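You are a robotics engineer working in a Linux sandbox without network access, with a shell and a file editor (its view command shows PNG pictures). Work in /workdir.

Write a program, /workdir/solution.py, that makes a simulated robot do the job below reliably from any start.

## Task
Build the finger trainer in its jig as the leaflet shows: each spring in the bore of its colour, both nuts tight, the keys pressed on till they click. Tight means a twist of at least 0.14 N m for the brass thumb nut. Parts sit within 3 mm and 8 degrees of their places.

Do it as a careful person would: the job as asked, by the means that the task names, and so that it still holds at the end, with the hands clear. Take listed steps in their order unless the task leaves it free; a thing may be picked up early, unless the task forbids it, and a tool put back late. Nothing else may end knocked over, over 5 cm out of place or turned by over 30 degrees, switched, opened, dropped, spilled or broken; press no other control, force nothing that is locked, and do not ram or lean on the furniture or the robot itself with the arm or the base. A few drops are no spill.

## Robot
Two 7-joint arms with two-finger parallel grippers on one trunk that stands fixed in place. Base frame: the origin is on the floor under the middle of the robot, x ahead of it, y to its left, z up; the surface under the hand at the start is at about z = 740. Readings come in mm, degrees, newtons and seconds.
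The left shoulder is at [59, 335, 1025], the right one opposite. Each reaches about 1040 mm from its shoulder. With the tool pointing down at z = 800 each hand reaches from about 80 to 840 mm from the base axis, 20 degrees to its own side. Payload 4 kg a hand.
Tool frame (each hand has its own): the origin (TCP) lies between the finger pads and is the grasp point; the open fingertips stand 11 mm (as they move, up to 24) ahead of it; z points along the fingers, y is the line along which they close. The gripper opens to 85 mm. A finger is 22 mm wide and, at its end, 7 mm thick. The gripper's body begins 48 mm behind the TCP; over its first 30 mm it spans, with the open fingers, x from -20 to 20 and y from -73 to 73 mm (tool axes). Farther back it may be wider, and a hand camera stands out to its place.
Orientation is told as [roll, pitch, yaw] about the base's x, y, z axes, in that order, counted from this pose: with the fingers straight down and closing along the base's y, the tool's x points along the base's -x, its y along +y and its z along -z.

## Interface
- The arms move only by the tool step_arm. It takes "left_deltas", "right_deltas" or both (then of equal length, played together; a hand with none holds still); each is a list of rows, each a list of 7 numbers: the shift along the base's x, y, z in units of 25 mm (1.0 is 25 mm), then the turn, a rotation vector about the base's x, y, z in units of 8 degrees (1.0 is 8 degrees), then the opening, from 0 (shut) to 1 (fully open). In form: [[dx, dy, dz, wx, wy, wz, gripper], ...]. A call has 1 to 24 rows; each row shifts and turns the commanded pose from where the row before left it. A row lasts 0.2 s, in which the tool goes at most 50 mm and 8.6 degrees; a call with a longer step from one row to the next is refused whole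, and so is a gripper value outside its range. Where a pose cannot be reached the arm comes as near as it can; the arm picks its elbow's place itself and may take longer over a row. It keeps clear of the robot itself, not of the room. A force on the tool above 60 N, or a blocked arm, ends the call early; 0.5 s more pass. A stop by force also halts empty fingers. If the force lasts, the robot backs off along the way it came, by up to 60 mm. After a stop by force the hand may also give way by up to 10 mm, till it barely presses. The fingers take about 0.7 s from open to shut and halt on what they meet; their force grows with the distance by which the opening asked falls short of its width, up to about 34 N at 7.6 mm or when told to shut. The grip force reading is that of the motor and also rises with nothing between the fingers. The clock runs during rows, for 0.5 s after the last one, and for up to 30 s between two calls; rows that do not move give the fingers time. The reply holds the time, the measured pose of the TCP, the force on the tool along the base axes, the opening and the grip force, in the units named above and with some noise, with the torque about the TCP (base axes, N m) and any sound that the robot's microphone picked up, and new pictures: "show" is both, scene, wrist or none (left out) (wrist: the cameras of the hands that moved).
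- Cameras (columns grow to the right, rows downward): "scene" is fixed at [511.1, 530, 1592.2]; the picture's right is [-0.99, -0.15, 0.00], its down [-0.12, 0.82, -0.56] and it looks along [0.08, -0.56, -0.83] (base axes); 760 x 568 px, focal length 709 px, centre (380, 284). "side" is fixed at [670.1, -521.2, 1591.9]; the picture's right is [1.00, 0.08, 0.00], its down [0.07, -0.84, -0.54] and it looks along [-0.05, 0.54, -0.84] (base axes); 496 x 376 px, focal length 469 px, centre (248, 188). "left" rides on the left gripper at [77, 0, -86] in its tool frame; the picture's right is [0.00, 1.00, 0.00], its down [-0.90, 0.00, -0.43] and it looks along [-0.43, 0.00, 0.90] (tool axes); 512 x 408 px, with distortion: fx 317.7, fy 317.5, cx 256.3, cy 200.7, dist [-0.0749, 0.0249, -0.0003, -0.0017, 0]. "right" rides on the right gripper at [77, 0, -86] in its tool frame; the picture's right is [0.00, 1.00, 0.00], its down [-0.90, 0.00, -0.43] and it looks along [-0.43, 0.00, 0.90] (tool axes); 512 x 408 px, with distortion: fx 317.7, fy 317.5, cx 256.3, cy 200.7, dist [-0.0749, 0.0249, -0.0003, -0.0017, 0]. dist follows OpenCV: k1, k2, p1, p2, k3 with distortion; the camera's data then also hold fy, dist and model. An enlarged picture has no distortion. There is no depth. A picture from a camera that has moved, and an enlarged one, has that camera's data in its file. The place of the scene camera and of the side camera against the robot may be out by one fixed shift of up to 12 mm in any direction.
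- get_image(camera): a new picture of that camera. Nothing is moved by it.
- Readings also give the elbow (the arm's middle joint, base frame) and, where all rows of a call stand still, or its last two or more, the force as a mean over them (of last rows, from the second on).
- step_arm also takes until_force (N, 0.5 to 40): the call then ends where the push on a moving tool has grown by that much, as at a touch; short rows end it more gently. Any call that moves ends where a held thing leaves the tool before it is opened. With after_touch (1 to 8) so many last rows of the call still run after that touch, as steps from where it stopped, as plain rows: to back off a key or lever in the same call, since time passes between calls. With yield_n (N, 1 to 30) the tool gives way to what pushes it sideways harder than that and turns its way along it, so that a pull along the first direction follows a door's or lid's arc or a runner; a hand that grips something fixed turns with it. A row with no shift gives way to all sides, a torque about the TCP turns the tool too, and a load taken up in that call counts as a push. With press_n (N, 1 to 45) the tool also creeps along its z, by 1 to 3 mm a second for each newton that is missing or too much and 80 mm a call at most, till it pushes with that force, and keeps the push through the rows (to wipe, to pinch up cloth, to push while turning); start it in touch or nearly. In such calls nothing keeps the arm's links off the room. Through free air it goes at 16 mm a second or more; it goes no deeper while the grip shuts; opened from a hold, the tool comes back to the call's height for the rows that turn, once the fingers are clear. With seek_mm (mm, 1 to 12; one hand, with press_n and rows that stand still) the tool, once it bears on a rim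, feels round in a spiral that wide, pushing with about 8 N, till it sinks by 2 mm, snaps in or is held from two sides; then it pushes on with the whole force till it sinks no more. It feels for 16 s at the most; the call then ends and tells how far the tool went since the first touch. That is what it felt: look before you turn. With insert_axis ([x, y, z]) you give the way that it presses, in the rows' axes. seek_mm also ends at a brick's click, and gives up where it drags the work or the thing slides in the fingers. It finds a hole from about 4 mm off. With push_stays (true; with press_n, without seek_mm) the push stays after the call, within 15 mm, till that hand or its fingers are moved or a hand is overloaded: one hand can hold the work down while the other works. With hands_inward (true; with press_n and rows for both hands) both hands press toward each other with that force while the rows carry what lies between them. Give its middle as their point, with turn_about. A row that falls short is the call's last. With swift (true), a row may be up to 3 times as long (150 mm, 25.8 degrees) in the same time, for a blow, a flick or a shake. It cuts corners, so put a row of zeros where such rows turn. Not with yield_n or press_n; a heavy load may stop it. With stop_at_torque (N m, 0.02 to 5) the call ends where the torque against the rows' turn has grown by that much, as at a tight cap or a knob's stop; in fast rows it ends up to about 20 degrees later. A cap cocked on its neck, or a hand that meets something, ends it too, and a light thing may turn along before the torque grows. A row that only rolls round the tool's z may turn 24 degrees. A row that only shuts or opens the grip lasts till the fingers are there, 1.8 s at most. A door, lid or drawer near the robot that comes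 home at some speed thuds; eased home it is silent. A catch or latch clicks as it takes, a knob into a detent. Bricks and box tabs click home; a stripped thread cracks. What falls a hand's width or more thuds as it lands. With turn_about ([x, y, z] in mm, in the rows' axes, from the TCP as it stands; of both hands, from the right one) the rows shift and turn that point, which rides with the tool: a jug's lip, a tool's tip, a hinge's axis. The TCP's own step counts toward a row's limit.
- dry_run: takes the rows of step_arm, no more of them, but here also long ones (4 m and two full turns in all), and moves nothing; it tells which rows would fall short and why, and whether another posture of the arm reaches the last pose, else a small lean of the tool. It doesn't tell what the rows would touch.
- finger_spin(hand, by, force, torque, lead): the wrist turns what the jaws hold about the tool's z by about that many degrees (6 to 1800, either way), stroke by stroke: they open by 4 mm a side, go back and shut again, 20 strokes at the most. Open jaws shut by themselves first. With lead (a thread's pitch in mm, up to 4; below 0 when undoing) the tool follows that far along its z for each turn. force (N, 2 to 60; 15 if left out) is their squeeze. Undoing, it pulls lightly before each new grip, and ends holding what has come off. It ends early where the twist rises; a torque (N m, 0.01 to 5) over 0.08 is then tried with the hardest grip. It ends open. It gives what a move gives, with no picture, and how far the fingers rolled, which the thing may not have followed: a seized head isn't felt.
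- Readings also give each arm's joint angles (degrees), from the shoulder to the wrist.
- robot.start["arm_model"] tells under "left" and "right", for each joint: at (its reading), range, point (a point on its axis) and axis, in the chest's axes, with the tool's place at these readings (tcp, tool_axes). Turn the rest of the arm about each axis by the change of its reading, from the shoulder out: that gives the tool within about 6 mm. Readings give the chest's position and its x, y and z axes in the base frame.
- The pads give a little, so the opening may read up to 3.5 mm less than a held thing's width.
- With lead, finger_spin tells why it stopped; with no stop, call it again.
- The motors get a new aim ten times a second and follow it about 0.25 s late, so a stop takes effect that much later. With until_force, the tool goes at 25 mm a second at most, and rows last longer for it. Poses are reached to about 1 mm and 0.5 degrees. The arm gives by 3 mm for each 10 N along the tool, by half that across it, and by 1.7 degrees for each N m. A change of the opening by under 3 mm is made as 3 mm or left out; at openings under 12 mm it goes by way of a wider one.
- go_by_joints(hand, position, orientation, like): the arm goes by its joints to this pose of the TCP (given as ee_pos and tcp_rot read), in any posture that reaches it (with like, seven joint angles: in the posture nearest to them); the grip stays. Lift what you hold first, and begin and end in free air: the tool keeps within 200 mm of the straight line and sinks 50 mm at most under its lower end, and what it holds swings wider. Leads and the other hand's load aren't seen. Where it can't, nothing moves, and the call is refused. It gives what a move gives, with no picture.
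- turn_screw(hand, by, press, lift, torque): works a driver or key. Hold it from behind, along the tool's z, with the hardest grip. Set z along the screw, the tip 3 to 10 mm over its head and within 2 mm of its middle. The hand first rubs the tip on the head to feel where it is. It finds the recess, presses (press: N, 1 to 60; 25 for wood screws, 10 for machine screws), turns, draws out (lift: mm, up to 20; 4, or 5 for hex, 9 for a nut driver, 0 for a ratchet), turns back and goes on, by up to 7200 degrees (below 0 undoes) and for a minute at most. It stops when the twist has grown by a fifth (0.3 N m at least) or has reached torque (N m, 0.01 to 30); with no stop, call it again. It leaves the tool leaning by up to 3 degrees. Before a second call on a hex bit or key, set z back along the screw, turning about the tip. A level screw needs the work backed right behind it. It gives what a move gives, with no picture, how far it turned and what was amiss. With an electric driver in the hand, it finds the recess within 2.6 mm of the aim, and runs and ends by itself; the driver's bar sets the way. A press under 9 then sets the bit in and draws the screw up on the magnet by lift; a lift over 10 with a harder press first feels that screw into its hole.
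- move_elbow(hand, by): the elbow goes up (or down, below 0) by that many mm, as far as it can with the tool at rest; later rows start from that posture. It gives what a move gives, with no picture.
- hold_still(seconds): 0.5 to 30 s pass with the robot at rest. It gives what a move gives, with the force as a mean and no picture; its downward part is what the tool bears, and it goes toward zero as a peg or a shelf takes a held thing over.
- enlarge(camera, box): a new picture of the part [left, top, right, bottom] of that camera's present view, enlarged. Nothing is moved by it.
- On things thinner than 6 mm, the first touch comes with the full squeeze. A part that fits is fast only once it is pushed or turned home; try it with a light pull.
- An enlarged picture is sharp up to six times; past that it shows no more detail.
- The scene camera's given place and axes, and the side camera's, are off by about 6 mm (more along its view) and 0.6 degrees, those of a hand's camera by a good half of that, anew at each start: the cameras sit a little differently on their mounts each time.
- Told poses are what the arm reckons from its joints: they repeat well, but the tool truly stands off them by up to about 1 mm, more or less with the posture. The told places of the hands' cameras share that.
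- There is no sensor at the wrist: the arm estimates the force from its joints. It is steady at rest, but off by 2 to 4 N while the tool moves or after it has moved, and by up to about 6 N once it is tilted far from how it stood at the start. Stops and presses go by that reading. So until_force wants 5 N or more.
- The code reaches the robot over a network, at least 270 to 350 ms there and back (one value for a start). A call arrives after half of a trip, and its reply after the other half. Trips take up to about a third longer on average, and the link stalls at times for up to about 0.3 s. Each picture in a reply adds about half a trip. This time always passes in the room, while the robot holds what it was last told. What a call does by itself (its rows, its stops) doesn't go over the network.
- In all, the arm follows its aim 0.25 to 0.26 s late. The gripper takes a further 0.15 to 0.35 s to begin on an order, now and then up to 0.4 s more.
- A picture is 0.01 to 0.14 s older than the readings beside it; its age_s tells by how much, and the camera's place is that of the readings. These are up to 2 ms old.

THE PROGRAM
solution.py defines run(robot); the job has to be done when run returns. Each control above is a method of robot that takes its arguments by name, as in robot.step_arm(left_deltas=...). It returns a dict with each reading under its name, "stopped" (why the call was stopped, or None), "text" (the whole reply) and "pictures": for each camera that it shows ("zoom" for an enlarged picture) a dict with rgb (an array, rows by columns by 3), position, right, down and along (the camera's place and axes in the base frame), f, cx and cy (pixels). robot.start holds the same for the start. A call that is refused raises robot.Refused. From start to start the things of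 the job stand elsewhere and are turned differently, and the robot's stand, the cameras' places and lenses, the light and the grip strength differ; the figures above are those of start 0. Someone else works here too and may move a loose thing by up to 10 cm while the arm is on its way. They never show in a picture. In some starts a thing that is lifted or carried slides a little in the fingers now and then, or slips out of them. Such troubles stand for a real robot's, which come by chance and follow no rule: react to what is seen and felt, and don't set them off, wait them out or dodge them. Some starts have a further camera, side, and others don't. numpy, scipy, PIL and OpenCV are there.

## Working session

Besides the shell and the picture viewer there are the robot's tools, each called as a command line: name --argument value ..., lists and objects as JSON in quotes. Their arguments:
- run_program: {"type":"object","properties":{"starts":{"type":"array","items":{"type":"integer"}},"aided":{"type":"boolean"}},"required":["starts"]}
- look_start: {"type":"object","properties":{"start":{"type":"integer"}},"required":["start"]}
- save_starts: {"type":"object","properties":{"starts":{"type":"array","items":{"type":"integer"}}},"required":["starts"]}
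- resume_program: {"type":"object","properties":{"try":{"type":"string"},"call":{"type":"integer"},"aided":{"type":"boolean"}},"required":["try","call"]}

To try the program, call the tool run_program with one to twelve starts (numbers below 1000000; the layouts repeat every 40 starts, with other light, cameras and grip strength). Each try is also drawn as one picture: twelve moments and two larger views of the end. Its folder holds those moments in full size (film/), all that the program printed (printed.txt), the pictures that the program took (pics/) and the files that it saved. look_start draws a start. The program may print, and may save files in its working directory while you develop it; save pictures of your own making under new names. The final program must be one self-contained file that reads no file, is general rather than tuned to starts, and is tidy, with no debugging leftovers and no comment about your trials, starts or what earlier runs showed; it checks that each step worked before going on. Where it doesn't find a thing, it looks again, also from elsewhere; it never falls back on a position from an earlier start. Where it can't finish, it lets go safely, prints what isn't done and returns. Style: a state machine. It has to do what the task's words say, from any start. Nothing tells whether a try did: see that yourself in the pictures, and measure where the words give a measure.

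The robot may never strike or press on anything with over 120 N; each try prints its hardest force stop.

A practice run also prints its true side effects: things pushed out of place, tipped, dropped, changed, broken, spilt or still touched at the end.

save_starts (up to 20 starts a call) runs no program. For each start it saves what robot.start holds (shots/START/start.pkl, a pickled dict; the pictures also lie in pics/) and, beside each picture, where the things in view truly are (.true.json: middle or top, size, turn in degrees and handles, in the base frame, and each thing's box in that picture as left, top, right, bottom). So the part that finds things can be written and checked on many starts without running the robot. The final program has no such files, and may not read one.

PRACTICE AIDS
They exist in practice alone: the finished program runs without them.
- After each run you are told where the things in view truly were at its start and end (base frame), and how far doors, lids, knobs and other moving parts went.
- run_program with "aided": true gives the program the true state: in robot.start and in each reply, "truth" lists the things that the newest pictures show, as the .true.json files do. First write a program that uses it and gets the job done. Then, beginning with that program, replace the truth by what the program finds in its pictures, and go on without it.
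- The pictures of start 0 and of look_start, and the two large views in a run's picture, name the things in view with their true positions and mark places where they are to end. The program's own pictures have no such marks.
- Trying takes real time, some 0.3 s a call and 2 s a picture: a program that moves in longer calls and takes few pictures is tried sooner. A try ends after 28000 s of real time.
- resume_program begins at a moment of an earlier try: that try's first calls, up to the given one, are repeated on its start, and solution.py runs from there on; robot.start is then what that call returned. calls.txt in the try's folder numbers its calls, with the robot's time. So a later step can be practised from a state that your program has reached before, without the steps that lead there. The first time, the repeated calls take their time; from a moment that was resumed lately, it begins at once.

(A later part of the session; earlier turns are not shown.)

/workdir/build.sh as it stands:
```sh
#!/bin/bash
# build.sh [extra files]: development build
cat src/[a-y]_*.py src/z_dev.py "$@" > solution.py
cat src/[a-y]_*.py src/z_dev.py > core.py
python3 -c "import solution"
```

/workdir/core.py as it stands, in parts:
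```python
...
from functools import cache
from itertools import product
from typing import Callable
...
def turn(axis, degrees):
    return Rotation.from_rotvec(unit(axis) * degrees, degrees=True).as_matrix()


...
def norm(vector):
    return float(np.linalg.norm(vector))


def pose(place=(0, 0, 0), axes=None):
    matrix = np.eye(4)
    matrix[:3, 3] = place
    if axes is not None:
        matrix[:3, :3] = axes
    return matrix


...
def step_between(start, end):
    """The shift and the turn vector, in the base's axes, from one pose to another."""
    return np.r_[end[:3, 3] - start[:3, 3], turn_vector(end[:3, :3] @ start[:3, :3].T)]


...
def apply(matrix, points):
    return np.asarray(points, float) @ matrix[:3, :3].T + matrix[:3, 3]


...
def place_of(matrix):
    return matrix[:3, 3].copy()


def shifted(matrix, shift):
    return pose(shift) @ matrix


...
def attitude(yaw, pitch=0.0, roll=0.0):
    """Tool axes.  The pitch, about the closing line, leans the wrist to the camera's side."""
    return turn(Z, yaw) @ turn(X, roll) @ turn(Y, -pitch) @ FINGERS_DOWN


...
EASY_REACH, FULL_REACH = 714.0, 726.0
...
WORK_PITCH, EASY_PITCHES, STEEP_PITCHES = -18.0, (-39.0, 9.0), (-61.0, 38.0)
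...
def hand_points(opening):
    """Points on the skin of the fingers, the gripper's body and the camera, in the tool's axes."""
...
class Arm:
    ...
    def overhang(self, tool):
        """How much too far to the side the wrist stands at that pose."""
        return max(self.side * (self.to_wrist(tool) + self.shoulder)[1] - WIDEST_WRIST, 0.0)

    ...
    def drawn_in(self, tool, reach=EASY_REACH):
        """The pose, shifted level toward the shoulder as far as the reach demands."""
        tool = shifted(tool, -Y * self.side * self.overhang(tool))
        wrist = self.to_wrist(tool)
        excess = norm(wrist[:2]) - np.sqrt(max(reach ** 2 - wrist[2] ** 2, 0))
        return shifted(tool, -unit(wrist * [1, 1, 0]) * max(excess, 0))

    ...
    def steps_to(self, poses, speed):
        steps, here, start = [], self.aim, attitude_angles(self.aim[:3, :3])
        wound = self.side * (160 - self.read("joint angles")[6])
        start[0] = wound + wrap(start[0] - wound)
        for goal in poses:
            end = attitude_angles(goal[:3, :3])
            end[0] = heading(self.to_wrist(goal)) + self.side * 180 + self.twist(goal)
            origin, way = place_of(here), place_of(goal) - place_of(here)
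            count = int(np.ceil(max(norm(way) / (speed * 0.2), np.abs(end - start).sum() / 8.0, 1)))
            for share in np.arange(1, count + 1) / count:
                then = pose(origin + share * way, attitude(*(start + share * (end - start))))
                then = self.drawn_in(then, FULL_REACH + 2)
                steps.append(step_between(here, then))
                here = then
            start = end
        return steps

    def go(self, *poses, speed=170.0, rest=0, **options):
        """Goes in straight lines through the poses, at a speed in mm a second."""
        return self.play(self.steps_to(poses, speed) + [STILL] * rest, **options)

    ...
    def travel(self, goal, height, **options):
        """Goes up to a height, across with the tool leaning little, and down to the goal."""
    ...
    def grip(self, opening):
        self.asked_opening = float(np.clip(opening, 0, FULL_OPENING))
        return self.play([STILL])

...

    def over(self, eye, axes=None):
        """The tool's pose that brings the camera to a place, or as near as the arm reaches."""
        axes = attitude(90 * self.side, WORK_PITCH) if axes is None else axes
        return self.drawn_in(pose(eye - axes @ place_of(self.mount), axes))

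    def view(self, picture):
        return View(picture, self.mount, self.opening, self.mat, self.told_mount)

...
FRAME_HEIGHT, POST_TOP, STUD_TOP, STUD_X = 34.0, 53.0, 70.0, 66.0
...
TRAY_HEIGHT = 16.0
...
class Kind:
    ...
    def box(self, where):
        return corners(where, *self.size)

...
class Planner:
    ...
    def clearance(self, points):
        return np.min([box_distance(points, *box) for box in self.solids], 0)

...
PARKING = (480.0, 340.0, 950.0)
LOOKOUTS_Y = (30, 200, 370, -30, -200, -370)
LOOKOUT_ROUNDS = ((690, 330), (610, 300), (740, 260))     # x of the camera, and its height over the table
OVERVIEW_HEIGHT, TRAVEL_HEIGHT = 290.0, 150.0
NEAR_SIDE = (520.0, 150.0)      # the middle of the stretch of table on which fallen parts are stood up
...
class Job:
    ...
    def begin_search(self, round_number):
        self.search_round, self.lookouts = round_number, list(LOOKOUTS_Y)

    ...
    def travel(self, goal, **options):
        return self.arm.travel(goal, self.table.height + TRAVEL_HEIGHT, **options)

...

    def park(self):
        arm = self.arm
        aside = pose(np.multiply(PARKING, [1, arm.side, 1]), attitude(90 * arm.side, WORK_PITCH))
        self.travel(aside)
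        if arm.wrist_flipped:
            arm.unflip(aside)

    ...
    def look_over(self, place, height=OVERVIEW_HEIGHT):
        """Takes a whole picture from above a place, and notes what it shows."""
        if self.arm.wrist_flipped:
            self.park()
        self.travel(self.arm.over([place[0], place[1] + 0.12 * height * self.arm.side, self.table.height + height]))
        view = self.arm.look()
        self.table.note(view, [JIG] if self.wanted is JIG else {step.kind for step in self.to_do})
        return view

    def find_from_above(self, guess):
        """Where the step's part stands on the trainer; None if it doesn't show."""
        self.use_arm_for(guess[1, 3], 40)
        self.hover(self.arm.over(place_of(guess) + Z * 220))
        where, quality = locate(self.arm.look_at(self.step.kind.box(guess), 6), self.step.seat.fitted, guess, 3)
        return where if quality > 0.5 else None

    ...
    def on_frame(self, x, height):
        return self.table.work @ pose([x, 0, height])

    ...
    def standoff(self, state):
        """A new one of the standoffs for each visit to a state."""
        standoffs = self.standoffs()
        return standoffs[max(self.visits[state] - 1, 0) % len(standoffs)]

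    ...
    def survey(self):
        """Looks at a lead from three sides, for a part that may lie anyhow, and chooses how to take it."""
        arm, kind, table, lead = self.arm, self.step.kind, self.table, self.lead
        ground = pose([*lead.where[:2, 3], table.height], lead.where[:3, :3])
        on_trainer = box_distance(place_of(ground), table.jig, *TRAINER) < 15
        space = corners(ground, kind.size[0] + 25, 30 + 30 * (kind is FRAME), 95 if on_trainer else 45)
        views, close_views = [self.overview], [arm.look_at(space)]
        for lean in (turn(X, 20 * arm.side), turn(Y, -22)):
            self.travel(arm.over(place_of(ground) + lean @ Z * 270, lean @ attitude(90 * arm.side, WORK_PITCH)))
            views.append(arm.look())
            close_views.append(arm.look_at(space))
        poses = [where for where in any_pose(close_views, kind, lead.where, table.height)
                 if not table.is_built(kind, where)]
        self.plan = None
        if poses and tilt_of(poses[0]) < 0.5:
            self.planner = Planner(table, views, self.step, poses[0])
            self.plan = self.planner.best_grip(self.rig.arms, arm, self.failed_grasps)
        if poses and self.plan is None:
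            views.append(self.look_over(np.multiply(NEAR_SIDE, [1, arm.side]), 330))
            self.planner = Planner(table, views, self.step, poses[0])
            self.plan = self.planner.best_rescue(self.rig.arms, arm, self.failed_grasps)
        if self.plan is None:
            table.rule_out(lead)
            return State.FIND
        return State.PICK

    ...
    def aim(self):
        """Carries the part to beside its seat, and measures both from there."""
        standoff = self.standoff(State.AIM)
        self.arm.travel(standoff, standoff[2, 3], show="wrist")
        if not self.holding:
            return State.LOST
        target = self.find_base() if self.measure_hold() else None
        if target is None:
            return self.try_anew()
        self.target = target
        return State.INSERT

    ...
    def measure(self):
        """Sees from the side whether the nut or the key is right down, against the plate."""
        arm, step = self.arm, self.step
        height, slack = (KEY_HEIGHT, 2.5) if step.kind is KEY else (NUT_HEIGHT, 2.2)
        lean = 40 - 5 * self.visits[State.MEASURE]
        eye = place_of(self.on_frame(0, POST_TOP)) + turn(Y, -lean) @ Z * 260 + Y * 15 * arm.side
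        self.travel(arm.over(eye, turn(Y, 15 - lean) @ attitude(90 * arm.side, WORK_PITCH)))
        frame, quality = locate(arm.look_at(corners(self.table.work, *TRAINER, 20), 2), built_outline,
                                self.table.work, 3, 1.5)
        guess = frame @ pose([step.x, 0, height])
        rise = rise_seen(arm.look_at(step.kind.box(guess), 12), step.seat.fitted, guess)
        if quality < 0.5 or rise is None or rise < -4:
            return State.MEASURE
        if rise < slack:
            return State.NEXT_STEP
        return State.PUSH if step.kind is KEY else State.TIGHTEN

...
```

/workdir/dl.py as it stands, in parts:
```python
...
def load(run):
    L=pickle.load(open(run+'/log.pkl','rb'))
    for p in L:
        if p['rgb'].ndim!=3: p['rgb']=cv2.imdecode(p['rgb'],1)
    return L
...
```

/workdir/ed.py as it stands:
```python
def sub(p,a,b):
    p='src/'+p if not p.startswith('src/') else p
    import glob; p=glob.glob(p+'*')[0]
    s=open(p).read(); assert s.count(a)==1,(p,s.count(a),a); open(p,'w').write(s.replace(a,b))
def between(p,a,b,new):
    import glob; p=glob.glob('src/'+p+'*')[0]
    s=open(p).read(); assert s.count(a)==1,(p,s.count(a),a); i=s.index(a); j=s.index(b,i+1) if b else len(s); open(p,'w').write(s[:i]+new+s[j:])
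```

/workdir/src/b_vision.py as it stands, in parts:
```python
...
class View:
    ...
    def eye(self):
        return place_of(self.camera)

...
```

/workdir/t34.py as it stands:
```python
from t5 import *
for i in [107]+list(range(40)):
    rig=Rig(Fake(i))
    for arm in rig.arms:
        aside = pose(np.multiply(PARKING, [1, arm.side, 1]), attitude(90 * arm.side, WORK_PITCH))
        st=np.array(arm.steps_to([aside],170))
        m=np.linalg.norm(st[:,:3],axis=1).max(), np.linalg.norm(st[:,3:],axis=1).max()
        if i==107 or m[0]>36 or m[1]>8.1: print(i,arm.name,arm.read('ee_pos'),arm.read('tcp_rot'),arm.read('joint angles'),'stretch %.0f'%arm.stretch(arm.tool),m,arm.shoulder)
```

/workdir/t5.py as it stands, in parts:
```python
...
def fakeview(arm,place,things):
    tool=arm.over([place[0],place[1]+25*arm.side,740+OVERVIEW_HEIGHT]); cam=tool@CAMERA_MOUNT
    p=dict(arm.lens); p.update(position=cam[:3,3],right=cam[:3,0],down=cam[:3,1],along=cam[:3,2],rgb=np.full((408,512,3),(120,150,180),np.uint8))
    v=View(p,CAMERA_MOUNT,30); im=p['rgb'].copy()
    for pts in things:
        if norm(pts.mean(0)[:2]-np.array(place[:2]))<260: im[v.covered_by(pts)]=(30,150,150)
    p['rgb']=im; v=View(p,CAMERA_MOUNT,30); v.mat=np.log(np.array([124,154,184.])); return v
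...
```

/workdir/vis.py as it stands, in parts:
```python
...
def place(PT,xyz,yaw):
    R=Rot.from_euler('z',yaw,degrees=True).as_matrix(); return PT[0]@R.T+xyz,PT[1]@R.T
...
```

View /workdir/shots/107/pics/000_scene.png

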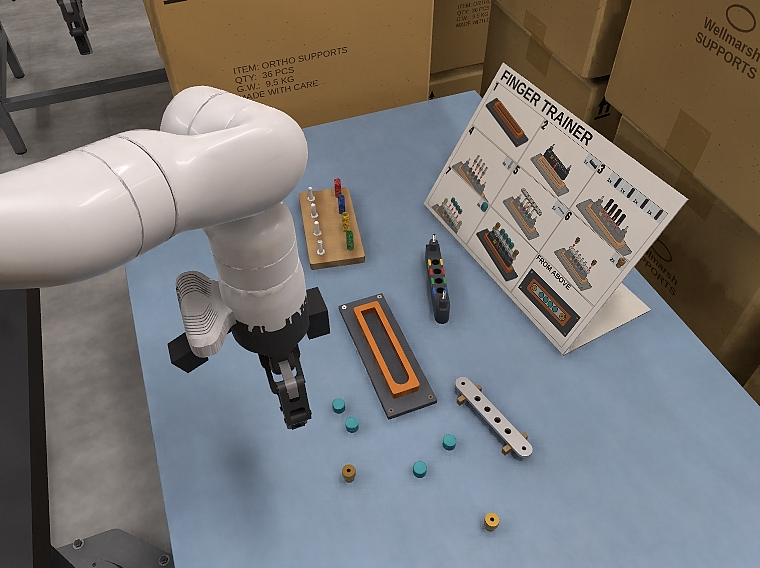

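```bash
cd /workdir && ls shots | sort -n | tr '\n' ' '; python3 - <<'E'
import pickle,os
for i in sorted(map(int,os.listdir('shots'))):
    s=pickle.load(open(f'shots/{i}/start.pkl','rb'))
    print(i,s['left_ee_pos'],s['left_joint angles'][6],s['right_ee_pos'],s['right_joint angles'][6])
E
```

```text
0 1 2 3 4 5 6 7 8 9 10 11 12 13 14 15 16 17 18 19 20 21 22 23 24 25 26 27 28 29 30 31 32 33 34 35 36 37 38 39 107 0 [507.7, 194.9, 993.6] 142.0 [522.0, -149.6, 1010.9] 142.1
1 [490.0, 235.3, 1029.8] 158.8 [496.0, -222.7, 1057.4] 141.3
2 [509.9, 188.5, 994.8] 142.9 [517.7, -165.1, 1027.9] 143.8
3 [498.3, 217.2, 1050.6] 143.7 [438.4, -139.5, 1078.4] 140.7
4 [290.6, 589.7, 1091.9] -130.6 [505.7, -198.0, 1017.8] 142.5
5 [474.7, 264.2, 1000.0] 145.9 [499.3, -214.4, 1045.3] 145.1
6 [487.6, 237.9, 984.6] 147.3 [524.2, -140.2, 1029.9] 142.2
7 [491.7, 231.9, 1068.1] 160.9 [493.5, -229.5, 1028.4] 139.8
8 [469.1, 273.7, 1085.3] 150.5 [512.0, -181.6, 1037.3] 143.4
9 [484.2, 247.3, 1026.7] 155.3 [519.1, -160.7, 999.7] 142.4
10 [476.9, 260.9, 1044.4] 149.0 [508.2, -192.8, 1008.4] 141.5
11 [490.0, 235.4, 1035.0] 137.0 [435.0, -150.5, 1089.9] 142.5
12 [507.5, 194.4, 1015.7] 148.3 [430.9, -161.1, 1089.1] 143.0
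13 [484.4, 246.8, 1008.8] 159.5 [425.3, -174.8, 1080.3] 144.7
14 [479.0, 255.9, 1049.8] 148.7 [513.7, -177.4, 988.5] 141.7
15 [532.6, 331.1, 996.4] 158.7 [507.3, -194.6, 1042.5] 145.2
16 [485.8, 330.2, 993.6] 157.8 [522.3, -149.6, 1034.9] 143.1
17 [503.0, 205.6, 1041.3] 151.7 [434.6, -150.1, 1077.6] 141.5
18 [482.8, 248.9, 1023.8] 155.3 [444.1, -118.9, 1038.9] 138.3
19 [502.7, 207.7, 985.0] 130.4 [505.0, -201.7, 997.5] 141.6
20 [554.3, 335.4, 990.6] 148.7 [449.2, -97.8, 1062.0] 141.9
21 [470.7, 270.7, 1089.9] 153.7 [513.7, -177.1, 1025.8] 142.2
22 [497.9, 217.6, 1022.0] 152.6 [490.2, -235.8, 1063.3] 141.2
23 [522.4, 301.9, 1046.0] 154.2 [523.8, -143.7, 1019.7] 143.1
24 [419.0, 188.7, 1088.4] 152.6 [513.3, -180.2, 1010.5] 141.5
25 [500.4, 211.7, 1025.6] 145.8 [520.0, -157.2, 1003.5] 142.3
26 [466.9, 278.2, 1068.3] 149.2 [448.2, -102.4, 1068.4] 140.5
27 [460.8, 288.6, 1021.1] 142.3 [516.3, -169.8, 1039.9] 142.4
28 [503.4, 204.4, 1011.5] 145.4 [503.2, -205.0, 1018.6] 142.4
29 [477.8, 259.0, 1083.0] 151.3 [501.4, -209.7, 1052.2] 146.0
30 [472.2, 267.3, 1059.6] 162.0 [437.1, -141.9, 1074.3] 142.1
31 [497.7, 218.2, 1010.2] 133.5 [500.2, -212.9, 1030.6] 143.3
32 [469.0, 275.1, 1029.5] 144.0 [513.5, -177.4, 1024.3] 142.9
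33 [508.8, 192.0, 1017.5] 146.9 [526.2, -133.9, 999.6] 140.4
34 [466.1, 279.8, 1023.7] 142.9 [511.4, -183.4, 998.3] 141.5
35 [506.8, 194.9, 1041.2] 149.5 [505.1, -201.9, 1008.0] 143.4
36 [529.7, 322.2, 997.9] 157.9 [512.1, -183.3, 1035.1] 142.6
37 [485.2, 245.0, 1034.4] 161.8 [497.8, -218.3, 997.5] 139.3
38 [473.7, 266.3, 1009.4] 146.9 [433.5, -153.0, 1069.9] 141.8
39 [482.9, 249.7, 1035.2] 155.9 [524.3, -140.6, 1016.4] 141.7
107 [372.7, 684.2, 1012.9] -133.6 [516.0, -169.7, 996.7] 141.6
```

```bash
cd /workdir && python3 - <<'E'
from ed import *
sub('c_',"""                then = self.drawn_in(then, FULL_REACH + 2)
                steps.append(step_between(here, then))
                here = then
""","""                then = self.drawn_in(then, FULL_REACH + 2)
                step = step_between(here, then)
                rows = 1 + int(norm(step[:3]) / 45)
                steps += [step / rows] * rows
                here = then
""")
between('c_',"    def over(self, eye, axes=None):","    def view(self, picture):",'''    def over(self, place, way, lean=np.eye(3)):
        """The tool's pose that has the camera that way off a place; far to the side, it looks outward."""
        axes = lean @ attitude(90 * self.side, WORK_PITCH)
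        tool = pose(way - axes @ place_of(self.mount), axes)
        swing = np.degrees(self.overhang(shifted(tool, place)) / (way[2] + 200))
        return self.drawn_in(pose(place, turn(X, swing * self.side)) @ tool)

''')
sub('g_',"self.travel(self.arm.over([place[0], place[1] + 0.12 * height * self.arm.side, self.table.height + height]))",
 "self.travel(self.arm.over([*place[:2], self.table.height], height * (Z + 0.12 * self.arm.side * Y)))")
sub('g_',"self.arm.over(place_of(guess) + Z * 220)","self.arm.over(place_of(guess), Z * 220)")
sub('g_',"arm.over(place_of(ground) + lean @ Z * 270, lean @ attitude(90 * arm.side, WORK_PITCH))","arm.over(place_of(ground), lean @ Z * 270, lean)")
sub('g_',"""        eye = place_of(self.on_frame(0, POST_TOP)) + turn(Y, -lean) @ Z * 260 + Y * 15 * arm.side
        self.travel(arm.over(eye, turn(Y, 15 - lean) @ attitude(90 * arm.side, WORK_PITCH)))
""","""        way = turn(Y, -lean) @ Z * 260 + Y * 15 * arm.side
        self.travel(arm.over(place_of(self.on_frame(0, POST_TOP)), way, turn(Y, 15 - lean)))
""")
sub('g_',"""LOOKOUTS_Y = (30, 200, 370, -30, -200, -370)
LOOKOUT_ROUNDS = ((690, 330), (610, 300), (740, 260))     # x of the camera, and its height over the table
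""","""LOOKOUTS_Y, OUTER_LOOKOUTS_Y = (30, 200, 370, -30, -200, -370), (510, -510)
LOOKOUT_ROUNDS = ((690, 330), (570, 300), (740, 260))     # x of the camera, and its height over the table
""")
sub('g_',"self.search_round, self.lookouts = round_number, list(LOOKOUTS_Y)","self.search_round = round_number\n        self.lookouts = [*LOOKOUTS_Y, *OUTER_LOOKOUTS_Y * (round_number > 0)]")
E
sed -i 's/tool=arm.over(\[place\[0\],place\[1\]+25\*arm.side,740+OVERVIEW_HEIGHT\])/tool=arm.over([place[0],place[1],740],OVERVIEW_HEIGHT*(Z+.12*arm.side*Y))/' t5.py
./build.sh && python3 t34.py; cat shots/107/pics/000_scene.true.json | head -c 1500; cat mkstate.py; cat tr.py; grep -n "LOST\|left the tool\|slid" runs/025_start109/trace.txt | cut -c1-260
```

```text
107 left [ 372.7  684.2 1012.9] [-0.1  0.   0.1] [ -52.9   24.2   -6.3   81.9    2.6   74.1 -133.6] stretch 559 (np.float64(38.14714607308872), np.float64(7.31698367777381)) [  55.7  333.3 1024.6]
107 right [ 516.  -169.7  996.7] [0.  0.  0.1] [ -7.   32.7 -44.4  80.8  23.   75.8 141.6] stretch 561 (np.float64(12.872803953787754), np.float64(6.56275408550629)) [  59.4 -335.2 1024.6]
{"time_s": 0.0, "things": [{"name": "black trainer frame", "centre": [835.0, 95.0, 775.0], "size": [156.0, 24.0, 70.0], "yaw": -107.0, "tilt": 0, "foot_top_z": [740.0, 810.0], "box": [425, 234, 450, 324]}, {"name": "silver guide plate", "centre": [802.0, -171.0, 755.0], "size": [156.0, 24.0, 6.0], "yaw": -76.0, "tilt": 0, "foot_top_z": [752.0, 758.0], "box": [455, 377, 533, 458]}, {"name": "yellow spring", "centre": [732.0, 279.0, 776.0], "size": [13.0, 13.0, 40.0], "yaw": -100.0, "tilt": 0, "foot_top_z": [756.0, 796.0], "box": [342, 212, 350, 232]}, {"name": "white plunger", "centre": [697.0, 388.0, 765.0], "size": [15.0, 15.0, 42.0], "yaw": -100.0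, "tilt": 0, "foot_top_z": [744.0, 786.0], "box": [307, 187, 315, 202]}, {"name": "red spring", "centre": [750.0, 378.0, 776.0], "size": [13.0, 13.0, 40.0], "yaw": -100.0, "tilt": 0, "foot_top_z": [756.0, 796.0], "box": [334, 178, 342, 198]}, {"name": "white plunger", "centre": [688.0, 338.0, 765.0], "size": [15.0, 15.0, 42.0], "yaw": -100.0, "tilt": 0, "foot_top_z": [744.0, 786.0], "box": [310, 204, 318, 219]}, {"name": "green spring", "centre": [723.0, 230.0, 776.0], "size": [13.0, 13.0, 40.0], "yaw": -100.0, "tilt": 0, "foot_top_z": [756.0, 796.0], "box": [346, 230, 354, 251]}, {"name": "white plunger", "centre": [679.0, 289.0, 765.0], "size": [15.0, 15.0, 42.0], "yaw": -100.0, "tilt": 0, "foot_top_z": [744.0, 786.0], "box": [314, 221, 322, 236]}, {"name": "blue spring", "centre": [741.0, 329.0, 776.0], "size": [13.0, 13.0, 40.0import sys,glob,pickle,base64
E=pickle.load(open(glob.glob('runs/'+sys.argv[1]+'*')[0]+'/extra.pkl','rb')); n=int(sys.argv[2])
open('state.py','w').write(f"BLOB={base64.b64encode(E['states'][n])!r}\nBLOBN={n}\n")
import sys,glob,re
f=glob.glob('runs/'+sys.argv[1]+'*')[0]+'/trace.txt'; a,b=int(sys.argv[2]),int(sys.argv[3]); n=0
brief=len(sys.argv)>4
for l in open(f):
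    m=re.match(r'\s+#(\d+)',l) or re.search(r'\] call (\d+)',l)
    if m: n=int(m.group(1))
    if a<=n<=b:
        if brief and (l.startswith('  #') and not any(k in l for k in ('stopped','heard','until','seek','spin'))): continue
        l=l.rstrip().replace('stopped in row','stop r').replace('the force on the tool changed by as much as was asked','FORCE').replace("{'until_force': ",'{uf ').replace(' lean [ 0. -0.]','').replace(' lean [-0. -0.]','').replace(' lean [-0.  0.]','').replace(' lean [0. 0.]','').replace('_outline','').replace('.0,',',').replace('.0]',']')
        print(re.sub(r' +',' ',l)[:int(sys.argv[5]) if len(sys.argv)>5 else 260])
350:  #239 376.6 r  13x [ 82.8 259.9  96.6]  -> [624.8, -316.0, 904.0] [-0.3, 18.0, -89.9] F[1.1, 0.1, -0.8] w0.0 stopped in row 4 (right hand): the held thing left the tool 
351:LOST [put on the nut at the round end] call 239 t=377
511:  #375 960.8 r  10x [-34.2 155.6 104.5]  -> [735.0, -156.1, 904.6] [-0.1, 18.0, -90.1] F[1.8, -1.4, -2.4] w0.0 stopped in row 5 (right hand): the held thing left the tool 
512:LOST [press on the key over the red spring] call 375 t=961
569:  #435 1059.9 r  12x [ 29.8 203.4 105. ]  -> [685.2, -121.3, 905.0] [-0.3, 17.9, -86.6] F[0.6, -2.0, -0.4] w0.0 stopped in row 8 (right hand): the held thing left the tool heard: thud
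570:LOST [press on the key over the red spring] call 435 t=1060
```

save_starts --starts '[44,47,53,58,61,67,72,75,79,84,87,90,93,96,99,147,187,227,164,204]'

```text
shots/44: start.pkl, pics/000_scene.true.json, pics/000_right.true.json, pics/000_left.true.json, pics/000_side.true.json
shots/47: start.pkl, pics/000_scene.true.json, pics/000_right.true.json, pics/000_left.true.json, pics/000_side.true.json
shots/53: start.pkl, pics/000_scene.true.json, pics/000_right.true.json, pics/000_left.true.json, pics/000_side.true.json
shots/58: start.pkl, pics/000_scene.true.json, pics/000_right.true.json, pics/000_left.true.json, pics/000_side.true.json
shots/61: start.pkl, pics/000_scene.true.json, pics/000_right.true.json, pics/000_left.true.json, pics/000_side.true.json
shots/67: start.pkl, pics/000_scene.true.json, pics/000_right.true.json, pics/000_left.true.json, pics/000_side.true.json
shots/72: start.pkl, pics/000_scene.true.json, pics/000_right.true.json, pics/000_left.true.json, pics/000_side.true.json
shots/75: start.pkl, pics/000_scene.true.json, pics/000_right.true.json, pics/000_left.true.json, pics/000_side.true.json
shots/79: start.pkl, pics/000_scene.true.json, pics/000_right.true.json, pics/000_left.true.json, pics/000_side.true.json
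shots/84: start.pkl, pics/000_scene.true.json, pics/000_right.true.json, pics/000_left.true.json, pics/000_side.true.json
shots/87: start.pkl, pics/000_scene.true.json, pics/000_right.true.json, pics/000_left.true.json, pics/000_side.true.json
shots/90: start.pkl, pics/000_scene.true.json, pics/000_right.true.json, pics/000_left.true.json, pics/000_side.true.json
shots/93: start.pkl, pics/000_scene.true.json, pics/000_right.true.json, pics/000_left.true.json, pics/000_side.true.json
shots/96: start.pkl, pics/000_scene.true.json, pics/000_right.true.json, pics/000_left.true.json, pics/000_side.true.json
shots/99: start.pkl, pics/000_scene.true.json, pics/000_right.true.json, pics/000_left.true.json, pics/000_side.true.json
shots/147: start.pkl, pics/000_scene.true.json, pics/000_right.true.json, pics/000_left.true.json, pics/000_side.true.json
shots/187: start.pkl, pics/000_scene.true.json, pics/000_right.true.json, pics/000_left.true.json, pics/000_side.true.json
shots/227: start.pkl, pics/000_scene.true.json, pics/000_right.true.json, pics/000_left.true.json, pics/000_side.true.json
shots/164: start.pkl, pics/000_scene.true.json, pics/000_right.true.json, pics/000_left.true.json, pics/000_side.true.json
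shots/204: start.pkl, pics/000_scene.true.json, pics/000_right.true.json, pics/000_left.true.json, pics/000_side.true.json
```

```bash
cd /workdir && python3 - <<'E'
import pickle,os
for i in sorted(map(int,os.listdir('shots'))):
    if i<40: continue
    s=pickle.load(open(f'shots/{i}/start.pkl','rb'))
    print(i,s['left_ee_pos'],s['left_tcp_rot'],s['left_joint angles'],s['right_ee_pos'],s['right_joint angles'][6],s['pictures']['scene']['position'],'side' in s['pictures'])
E
grep -h -B1 "^LOST" runs/0{0,1,2}*_start*/trace.txt | grep "left the tool" | grep -v "^--" | cut -c1-200 | head -50
```

```text
44 [526.8, 339.4, 984.5] [0.0, 0.0, 0.0] [-41.1, 48.3, -80.8, 85.2, 47.6, 86.4, 140.8] [520.7, -155.9, 990.4] 144.3 [ 613.9 -722.4 1334.2] True
47 [471.6, 268.9, 1074.2] [0.1, -0.1, 0.0] [-27.0, 21.5, -51.6, 83.2, 16.9, 83.4, 155.4] [518.8, -160.8, 1037.7] 144.1 [ 650.8 -588.  1548.4] True
53 [497.7, 217.7, 1049.5] [0.1, 0.2, -0.1] [-3.5, 22.4, -26.8, 80.4, 10.1, 79.7, 156.8] [422.2, -181.3, 1073.6] 144.9 [ 524.9 -759.1 1303.5] True
58 [411.7, 205.0, 1085.3] [0.0, 0.0, 0.0] [1.1, 9.6, -22.0, 89.4, 3.6, 81.6, 156.7] [448.2, -102.3, 1056.5] 141.1 [ 276.6 -902.1 1592.4] True
61 [423.4, 178.0, 1073.8] [0.0, 0.0, 0.0] [3.0, 13.2, -24.9, 87.7, 5.6, 80.4, 151.7] [441.8, -128.8, 1044.3] 140.3 [ 557.4 -734.3 1361.1] True
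67 [290.9, 591.4, 1082.6] [0.0, 0.0, -0.1] [-49.2, 5.3, -0.4, 94.1, 0.0, 80.6, -131.2] [428.9, -166.6, 1077.0] 143.8 [ 510.9 -606.1 1614.9] True
72 [430.0, 163.4, 1090.9] [0.0, 0.0, -0.1] [-3.2, 16.2, -37.2, 82.6, 9.8, 84.5, 146.3] [442.1, -126.7, 1062.6] 139.1 [ 409.   594.9 1436.3] True
75 [509.7, 188.8, 1009.7] [0.0, 0.0, 0.0] [-10.9, 31.0, -46.7, 81.7, 22.6, 76.9, 143.2] [515.4, -173.0, 1032.1] 142.6 [ 833.2  504.1 1549.5] True
79 [504.8, 201.0, 1039.4] [0.1, 0.0, 0.0] [-9.0, 26.8, -40.1, 79.5, 17.2, 79.9, 148.9] [494.1, -226.3, 982.4] 141.2 [ 504.1 -489.6 1568.4] True
84 [375.8, 682.0, 989.3] [0.0, 0.0, 0.0] [-49.4, 25.0, -1.6, 85.0, 0.7, 70.0, -132.3] [511.9, -182.1, 987.3] 141.2 [ 459.6 -619.7 1555.3] True
87 [538.4, 331.2, 987.9] [0.1, 0.0, 0.0] [36.2, 35.2, 62.2, 85.7, -31.4, 78.0, -151.8] [524.0, -142.4, 1031.8] 142.4 [ 905.2 -579.5 1502.7] True
90 [494.6, 224.9, 987.4] [0.0, 0.0, 0.0] [-20.4, 31.5, -54.0, 89.1, 26.2, 72.9, 142.7] [509.8, -186.9, 993.2] 141.5 [ 762.4 -473.3 1631.4] True
93 [507.3, 196.0, 1049.5] [0.0, 0.0, 0.0] [-8.2, 27.0, -40.2, 77.3, 17.2, 81.8, 148.6] [478.7, -257.5, 1009.3] 148.8 [ 668.  -612.4 1508.6] True
96 [506.2, 342.8, 1061.4] [0.0, 0.0, -0.1] [38.4, 27.0, 64.3, 82.2, -24.3, 85.7, -154.8] [430.2, -163.2, 1064.3] 142.7 [ 411.1 -664.3 1348. ] True
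99 [493.9, 226.9, 1008.6] [0.0, 0.0, 0.0] [-10.5, 24.6, -35.3, 87.1, 14.6, 72.9, 153.3] [505.7, -198.6, 986.6] 141.5 [1089.9 -743.2 1792.3] True
107 [372.7, 684.2, 1012.9] [-0.1, 0.0, 0.1] [-52.9, 24.2, -6.3, 81.9, 2.6, 74.1, -133.6] [516.0, -169.7, 996.7] 141.6 [ 479.  -575.1 1585.2] True
147 [556.0, 289.4, 984.1] [0.0, 0.1, 0.0] [-23.6, 37.4, -50.8, 79.1, 28.9, 76.9, 152.3] [422.9, -181.1, 1075.0] 144.9 [ 424.2 -473.7 1528.8] True
164 [498.3, 217.0, 1048.8] [0.0, 0.0, 0.0] [-23.9, 34.5, -68.1, 79.8, 31.8, 86.4, 137.6] [515.4, -172.4, 1045.3] 142.7 [ 575.5 -490.1 1594.5] True
187 [493.1, 229.1, 1023.7] [0.0, -0.1, -0.1] [-18.2, 26.8, -48.1, 85.3, 20.2, 76.8, 148.6] [436.7, -143.9, 1063.0] 141.0 [ 398.5 -438.1 1545.9] True
204 [478.0, 258.4, 1011.0] [0.0, 0.0, 0.0] [-31.8, 31.6, -66.2, 90.5, 29.4, 77.3, 142.2] [445.0, -115.6, 1055.1] 139.7 [ 426.6 -422.2 1596. ] True
227 [372.6, 683.8, 998.5] [0.0, 0.0, 0.0] [-53.1, 24.7, -6.7, 83.8, 2.9, 71.6, -133.9] [519.2, -161.3, 1005.8] 143.8 [ 331.8  783.7 1674.3] True
  #26 43.1 l  9x [-169.8  -66.8   41.9]  -> [651.2, 64.9, 876.8] [-0.1, 22.3, -180.0] F[1.1, -0.8, -0.1] w0.0 stopped in row 9 (left hand): the held thing left the tool 
  #239 376.6 r  13x [ 82.8 259.9  96.6]  -> [624.8, -316.0, 904.0] [-0.3, 18.0, -89.9] F[1.1, 0.1, -0.8] w0.0 stopped in row 4 (right hand): the held thing left the tool 
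  #375 960.8 r  10x [-34.2 155.6 104.5]  -> [735.0, -156.1, 904.6] [-0.1, 18.0, -90.1] F[1.8, -1.4, -2.4] w0.0 stopped in row 5 (right hand): the held thing left the tool 
  #435 1059.9 r  12x [ 29.8 203.4 105. ]  -> [685.2, -121.3, 905.0] [-0.3, 17.9, -86.6] F[0.6, -2.0, -0.4] w0.0 stopped in row 8 (right hand): the held thing left the tool heard: thud
  #384 949.8 r  11x [-55.7 182.4 106.3]  -> [709.9, -78.4, 908.0] [0.0, 18.1, -90.1] F[-0.2, 1.3, 0.5] w0.0 stopped in row 10 (right hand): the held thing left the tool heard: thudgrep: runs/00*_start*/trace.txt: No such file or directory
```

```bash
cd /workdir && python3 - <<'E'
from ed import *
sub('a_',"from itertools import product","from itertools import product, takewhile")
sub('g_','''    def park(self):
''','''    def carry_toward(self, goal):
        """Carries the held part low over the table, where it can't fall far, as long as that way is free."""
        arm = self.arm
        load = np.concatenate([hand_points(self.plan.grip.width), self.step.kind.box(self.plan.hold)])
        tallest = max(TRAY_HEIGHT, *(step.kind.raised + step.kind.size[2] for step in self.to_do))
        low = shifted(arm.aim, Z * max(self.table.height + tallest + 12 - apply(arm.aim, load)[:, 2].min(), 0))
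        way = [shifted(low, share * (place_of(goal) - place_of(low)) * [1, 1, 0]) for share in np.linspace(0, 1, 30)]
        free = list(takewhile(lambda tool: self.planner.clearance(apply(tool, load)).min() > 35, way))
        if len(free) > 1 and low[2, 3] < goal[2, 3] - 20:
            arm.go(low, free[-1])

    def park(self):
''')
sub('g_','''        self.arm.travel(standoff, standoff[2, 3], show="wrist")
        if not self.holding:
''','''        self.carry_toward(standoff)
        if self.holding:
            self.arm.travel(standoff, standoff[2, 3], show="wrist")
        if not self.holding:
''')
E
./build.sh
```

```text
(no output)
```

run_program --starts '[107,109,116,87,96,84]'

```text
start 107: the program ran to its end; ended at 1065 s after 456 calls; force stops 0; side effects: none; picture: runs/028_start107/film.png
truly, at the start (base frame, mm): black trainer frame middle [835.0, 95.0, 775.0], turned -107.0 degrees; silver guide plate middle [802.0, -171.0, 755.0], turned -76.0 degrees; yellow spring middle [732.0, 279.0, 776.0], turned -100.0 degrees; white plunger middle [697.0, 388.0, 765.0], turned -100.0 degrees; red spring middle [750.0, 378.0, 776.0], turned -100.0 degrees; white plunger middle [688.0, 338.0, 765.0], turned -100.0 degrees; green spring middle [723.0, 230.0, 776.0], turned -100.0 degrees; white plunger middle [679.0, 289.0, 765.0], turned -100.0 degrees; blue spring middle [741.0, 329.0, 776.0], turned -100.0 degrees; white plunger middle [670.0, 240.0, 765.0], turned -100.0 degrees; teal finger key middle [599.0, -69.0, 747.0], turned -67.0 degrees; teal finger key middle [606.0, -107.0, 747.0], turned -93.0 degrees; teal finger key middle [671.0, -207.0, 747.0], turned -63.0 degrees; teal finger key middle [727.0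, -184.0, 747.0], turned -71.0 degrees; brass thumb nut middle [576.0, -180.0, 752.0], turned -56.0 degrees; brass thumb nut middle [726.0, -311.0, 752.0], turned -120.0 degrees
truly, at the end (base frame, mm): black trainer frame middle [700.0, 0.0, 785.0], turned -90.0 degrees; silver guide plate middle [700.0, 0.0, 806.0], turned -90.0 degrees; yellow spring middle [700.0, 33.0, 778.0], turned -100.0 degrees; white plunger middle [700.0, 33.0, 807.0], turned -99.0 degrees; red spring middle [700.0, 10.0, 778.0], turned -114.0 degrees; white plunger middle [701.0, 11.0, 807.0], turned -99.0 degrees; green spring middle [700.0, -12.0, 778.0], turned -102.0 degrees; white plunger middle [700.0, -12.0, 807.0], turned -100.0 degrees; blue spring middle [701.0, -33.0, 778.0], turned -101.0 degrees; white plunger middle [701.0, -33.0, 807.0], turned -101.0 degrees; teal finger key middle [700.0, 33.0, 827.0], turned -67.0 degrees; teal finger key middle [701.0, 11.0, 827.0], turned -92.0 degrees; teal finger key middle [701.0, -33.0, 827.0], turned -62.0 degrees; teal finger key middle [700.0, -12.0, 827.0], turned -85.0 degrees; brass thumb nut middle [700.0, 65.0, 821.0], turned -69.0 degrees; brass thumb nut middle [701.0, -66.0, 821.0], turned -129.0 degrees
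The finger trainer is built.
4:SURVEY>FIND@125 4:SURVEY>FIND@135 9:FIND>FIND@232 10:PICK>FIND@264 10:FIND>FIND@266 | sim 1065s real 1465s calls 456

start 109: the program ran to its end; ended at 947 s after 387 calls; force stops 0; side effects: none; picture: runs/028_start109/film.png
truly, at the start (base frame, mm): black trainer frame middle [781.0, 116.0, 775.0], turned -85.0 degrees; silver guide plate middle [816.0, -85.0, 755.0], turned -93.0 degrees; yellow spring middle [681.0, 224.0, 776.0], turned -99.0 degrees; white plunger middle [644.0, 332.0, 765.0], turned -99.0 degrees; red spring middle [697.0, 323.0, 776.0], turned -99.0 degrees; white plunger middle [636.0, 283.0, 765.0], turned -99.0 degrees; green spring middle [673.0, 175.0, 776.0], turned -99.0 degrees; white plunger middle [628.0, 233.0, 765.0], turned -99.0 degrees; blue spring middle [689.0, 274.0, 776.0], turned -99.0 degrees; white plunger middle [620.0, 184.0, 765.0], turned -99.0 degrees; teal finger key middle [734.0, -151.0, 747.0], turned -79.0 degrees; teal finger key middle [540.0, -155.0, 747.0], turned -82.0 degrees; teal finger key middle [600.0, -78.0, 747.0], turned -76.0 degrees; teal finger key middle [621.0, -137.0, 747.0], turned -121.0 degrees; brass thumb nut middle [623.0, -254.0, 752.0], turned -110.0 degrees; brass thumb nut middle [618.0, -332.0, 752.0], turned -91.0 degrees
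truly, at the end (base frame, mm): black trainer frame middle [700.0, 0.0, 785.0], turned -90.0 degrees; silver guide plate middle [701.0, 0.0, 806.0], turned -90.0 degrees; yellow spring middle [701.0, 33.0, 778.0], turned -104.0 degrees; white plunger middle [701.0, 33.0, 807.0], turned -101.0 degrees; red spring middle [701.0, 11.0, 778.0], turned -101.0 degrees; white plunger middle [701.0, 11.0, 807.0], turned -102.0 degrees; green spring middle [701.0, -11.0, 778.0], turned -101.0 degrees; white plunger middle [701.0, -11.0, 807.0], turned -101.0 degrees; blue spring middle [700.0, -33.0, 778.0], turned -101.0 degrees; white plunger middle [701.0, -33.0, 807.0], turned -101.0 degrees; teal finger key middle [701.0, 11.0, 827.0], turned -79.0 degrees; teal finger key middle [701.0, -33.0, 827.0], turned -82.0 degrees; teal finger key middle [701.0, 33.0, 827.0], turned -76.0 degrees; teal finger key middle [701.0, -11.0, 827.0], turned -121.0 degrees; brass thumb nut middle [701.0, 66.0, 821.0], turned -129.0 degrees; brass thumb nut middle [700.0, -66.0, 821.0], turned -109.0 degrees
The finger trainer is built.
 | sim 947s real 1308s calls 387

start 116: the program ran to its end; ended at 1224 s after 548 calls; force stops 0; side effects: none; picture: runs/028_start116/film.png
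truly, at the start (base frame, mm): black trainer frame middle [820.0, 158.0, 775.0], turned -107.0 degrees; silver guide plate middle [800.0, -55.0, 755.0], turned -106.0 degrees; yellow spring middle [692.0, 253.0, 776.0], turned -86.0 degrees; white plunger middle [631.0, 349.0, 765.0], turned -86.0 degrees; red spring middle [685.0, 353.0, 776.0], turned -86.0 degrees; white plunger middle [635.0, 299.0, 765.0], turned -86.0 degrees; green spring middle [696.0, 204.0, 776.0], turned -86.0 degrees; white plunger middle [638.0, 249.0, 765.0], turned -86.0 degrees; blue spring middle [689.0, 303.0, 776.0], turned -86.0 degrees; white plunger middle [642.0, 199.0, 765.0], turned -86.0 degrees; teal finger key middle [532.0, -147.0, 747.0], turned -120.0 degrees; teal finger key middle [674.0, -148.0, 747.0], turned -85.0 degrees; teal finger key middle [616.0, -111.0, 747.0], turned -128.0 degrees; teal finger key middle [757.0, -224.0, 747.0], turned -101.0 degrees; brass thumb nut middle [588.0, -264.0, 752.0], turned -62.0 degrees; brass thumb nut middle [643.0, -284.0, 752.0], turned -88.0 degrees
truly, at the end (base frame, mm): black trainer frame middle [700.0, 0.0, 785.0], turned -90.0 degrees; silver guide plate middle [701.0, 0.0, 806.0], turned -90.0 degrees; yellow spring middle [701.0, 33.0, 778.0], turned -86.0 degrees; white plunger middle [701.0, 33.0, 807.0], turned -86.0 degrees; red spring middle [701.0, 11.0, 778.0], turned -86.0 degrees; white plunger middle [701.0, 11.0, 807.0], turned -87.0 degrees; green spring middle [700.0, -11.0, 778.0], turned -86.0 degrees; white plunger middle [701.0, -11.0, 807.0], turned -86.0 degrees; blue spring middle [700.0, -33.0, 778.0], turned -164.0 degrees; white plunger middle [701.0, -33.0, 807.0], turned -85.0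 degrees; teal finger key middle [701.0, -11.0, 827.0], turned -120.0 degrees; teal finger key middle [701.0, 11.0, 827.0], turned -85.0 degrees; teal finger key middle [701.0, 33.0, 827.0], turned -139.0 degrees; teal finger key middle [701.0, -33.0, 827.0], turned -101.0 degrees; brass thumb nut middle [701.0, 66.0, 821.0], turned -126.0 degrees; brass thumb nut middle [700.0, -66.0, 821.0], turned -105.0 degrees
The finger trainer is built.
1:AIM>LOST@46 1:PICK>FIND@65 1:(90>90) 1:(90>0) 5:FIND>FIND@193 10:AIM>LOST@305 10:(90>90) 10:(90>0) | sim 1224s real 1640s calls 548

start 87: the program ran to its end; ended at 1001 s after 421 calls; force stops 0; side effects: none; picture: runs/028_start87/film.png
truly, at the start (base frame, mm): black trainer frame middle [847.0, 68.0, 775.0], turned -77.0 degrees; silver guide plate middle [792.0, -164.0, 755.0], turned -106.0 degrees; yellow spring middle [661.0, 226.0, 776.0], turned -103.0 degrees; white plunger middle [630.0, 336.0, 765.0], turned -103.0 degrees; red spring middle [682.0, 324.0, 776.0], turned -103.0 degrees; white plunger middle [619.0, 287.0, 765.0], turned -103.0 degrees; green spring middle [650.0, 177.0, 776.0], turned -103.0 degrees; white plunger middle [608.0, 238.0, 765.0], turned -103.0 degrees; blue spring middle [671.0, 275.0, 776.0], turned -103.0 degrees; white plunger middle [597.0, 189.0, 765.0], turned -103.0 degrees; teal finger key middle [666.0, -175.0, 747.0], turned -85.0 degrees; teal finger key middle [619.0, -251.0, 747.0], turned -116.0 degrees; teal finger key middle [620.0, -168.0, 747.0], turned -96.0 degrees; teal finger key middle [635.0, -130.0, 747.0], turned -74.0 degrees; brass thumb nut middle [551.0, -236.0, 752.0], turned -61.0 degrees; brass thumb nut middle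 [767.0, -329.0, 752.0], turned -89.0 degrees
truly, at the end (base frame, mm): black trainer frame middle [700.0, -1.0, 785.0], turned -90.0 degrees; silver guide plate middle [700.0, 0.0, 806.0], turned -90.0 degrees; yellow spring middle [701.0, 33.0, 778.0], turned -103.0 degrees; white plunger middle [701.0, 33.0, 807.0], turned -103.0 degrees; red spring middle [700.0, 11.0, 778.0], turned -105.0 degrees; white plunger middle [701.0, 11.0, 807.0], turned -104.0 degrees; green spring middle [700.0, -12.0, 778.0], turned -106.0 degrees; white plunger middle [700.0, -11.0, 807.0], turned -107.0 degrees; blue spring middle [700.0, -34.0, 778.0], turned -106.0 degrees; white plunger middle [701.0, -33.0, 807.0], turned -106.0 degrees; teal finger key middle [700.0, -11.0, 827.0], turned -85.0 degrees; teal finger key middle [700.0, -33.0, 827.0], turned -116.0 degrees; teal finger key middle [701.0, 33.0, 827.0], turned -51.0 degrees; teal finger key middle [701.0, 11.0, 827.0], turned 3.0 degrees; brass thumb nut middle [701.0, 65.0, 821.0], turned -86.0 degrees; brass thumb nut middle [700.0, -67.0, 821.0], turned -84.0 degrees
The finger trainer is built.
9:SURVEY>FIND@199 14:PICK>FIND@310 14:FIND>FIND@312 | sim 1001s real 1401s calls 421

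start 96: the program ran to its end; ended at 1009 s after 419 calls; force stops 0; side effects: none; picture: runs/028_start96/film.png
truly, at the start (base frame, mm): black trainer frame middle [798.0, 120.0, 775.0], turned -71.0 degrees; silver guide plate middle [792.0, -187.0, 755.0], turned -79.0 degrees; yellow spring middle [694.0, 272.0, 776.0], turned -91.0 degrees; white plunger middle [642.0, 373.0, 765.0], turned -91.0 degrees; red spring middle [696.0, 372.0, 776.0], turned -91.0 degrees; white plunger middle [641.0, 323.0, 765.0], turned -91.0 degrees; green spring middle [693.0, 222.0, 776.0], turned -91.0 degrees; white plunger middle [640.0, 273.0, 765.0], turned -91.0 degrees; blue spring middle [695.0, 322.0, 776.0], turned -91.0 degrees; white plunger middle [639.0, 223.0, 765.0], turned -91.0 degrees; teal finger key middle [670.0, -187.0, 747.0], turned -63.0 degrees; teal finger key middle [572.0, -141.0, 747.0], turned -101.0 degrees; teal finger key middle [650.0, -99.0, 747.0], turned -66.0 degrees; teal finger key middle [695.0, -254.0, 747.0], turned -61.0 degrees; brass thumb nut middle [535.0, -260.0, 752.0], turned -56.0 degrees; brass thumb nut middle [720.0, -346.0, 752.0], turned -64.0 degrees
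truly, at the end (base frame, mm): black trainer frame middle [700.0, 0.0, 785.0], turned -90.0 degrees; silver guide plate middle [700.0, 0.0, 806.0], turned -90.0 degrees; yellow spring middle [700.0, 33.0, 778.0], turned -92.0 degrees; white plunger middle [700.0, 33.0, 807.0], turned -91.0 degrees; red spring middle [700.0, 11.0, 778.0], turned -91.0 degrees; white plunger middle [700.0, 11.0, 807.0], turned -91.0 degrees; green spring middle [700.0, -11.0, 778.0], turned -91.0 degrees; white plunger middle [700.0, -11.0, 807.0], turned -91.0 degrees; blue spring middle [700.0, -33.0, 778.0], turned -91.0 degrees; white plunger middle [700.0, -33.0, 807.0], turned -90.0 degrees; teal finger key middle [700.0, 33.0, 827.0], turned -63.0 degrees; teal finger key middle [700.0, 11.0, 827.0], turned -101.0 degrees; teal finger key middle [700.0, -33.0, 827.0], turned 25.0 degrees; teal finger key middle [700.0, -11.0, 827.0], turned -61.0 degrees; brass thumb nut middle [700.0, 66.0, 821.0], turned -78.0 degrees; brass thumb nut middle [700.0, -66.0, 821.0], turned -84.0 degrees
The finger trainer is built.
6:FIND>FIND@149 7:FIND>FIND@170 | sim 1009s real 1394s calls 419

start 84: the program ran to its end; ended at 1019 s after 426 calls; force stops 0; side effects: none; picture: runs/028_start84/film.png
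truly, at the start (base frame, mm): black trainer frame middle [767.0, 87.0, 775.0], turned -89.0 degrees; silver guide plate middle [811.0, -159.0, 755.0], turned -59.0 degrees; yellow spring middle [757.0, 278.0, 776.0], turned -88.0 degrees; white plunger middle [699.0, 376.0, 765.0], turned -88.0 degrees; red spring middle [753.0, 378.0, 776.0], turned -88.0 degrees; white plunger middle [701.0, 326.0, 765.0], turned -88.0 degrees; green spring middle [759.0, 228.0, 776.0], turned -88.0 degrees; white plunger middle [703.0, 276.0, 765.0], turned -88.0 degrees; blue spring middle [755.0, 328.0, 776.0], turned -88.0 degrees; white plunger middle [705.0, 226.0, 765.0], turned -88.0 degrees; teal finger key middle [766.0, -50.0, 747.0], turned -57.0 degrees; teal finger key middle [604.0, -265.0, 747.0], turned -95.0 degrees; teal finger key middle [718.0, -200.0, 747.0], turned -54.0 degrees; teal finger key middle [595.0, -170.0, 747.0], turned -78.0 degrees; brass thumb nut middle [645.0, -337.0, 752.0], turned -116.0 degrees; brass thumb nut middle [715.0, -312.0, 752.0], turned -123.0 degrees
truly, at the end (base frame, mm): black trainer frame middle [700.0, 0.0, 785.0], turned -90.0 degrees; silver guide plate middle [700.0, 1.0, 806.0], turned 90.0 degrees; yellow spring middle [700.0, 33.0, 778.0], turned -87.0 degrees; white plunger middle [700.0, 34.0, 807.0], turned -89.0 degrees; red spring middle [700.0, 11.0, 778.0], turned -103.0 degrees; white plunger middle [700.0, 12.0, 807.0], turned -88.0 degrees; green spring middle [700.0, -11.0, 778.0], turned -102.0 degrees; white plunger middle [700.0, -11.0, 807.0], turned -95.0 degrees; blue spring middle [700.0, -33.0, 778.0], turned -103.0 degrees; white plunger middle [700.0, -32.0, 807.0], turned -87.0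 degrees; teal finger key middle [700.0, 34.0, 827.0], turned 33.0 degrees; teal finger key middle [700.0, -32.0, 827.0], turned -95.0 degrees; teal finger key middle [700.0, 12.0, 827.0], turned -54.0 degrees; teal finger key middle [700.0, -11.0, 827.0], turned -74.0 degrees; brass thumb nut middle [700.0, -66.0, 821.0], turned -132.0 degrees; brass thumb nut middle [700.0, 66.0, 821.0], turned -140.0 degrees
The finger trainer is built.
8:FIND>FIND@192 16:PICK>FIND@372 16:FIND>FIND@374 | sim 1019s real 1397s calls 426
```

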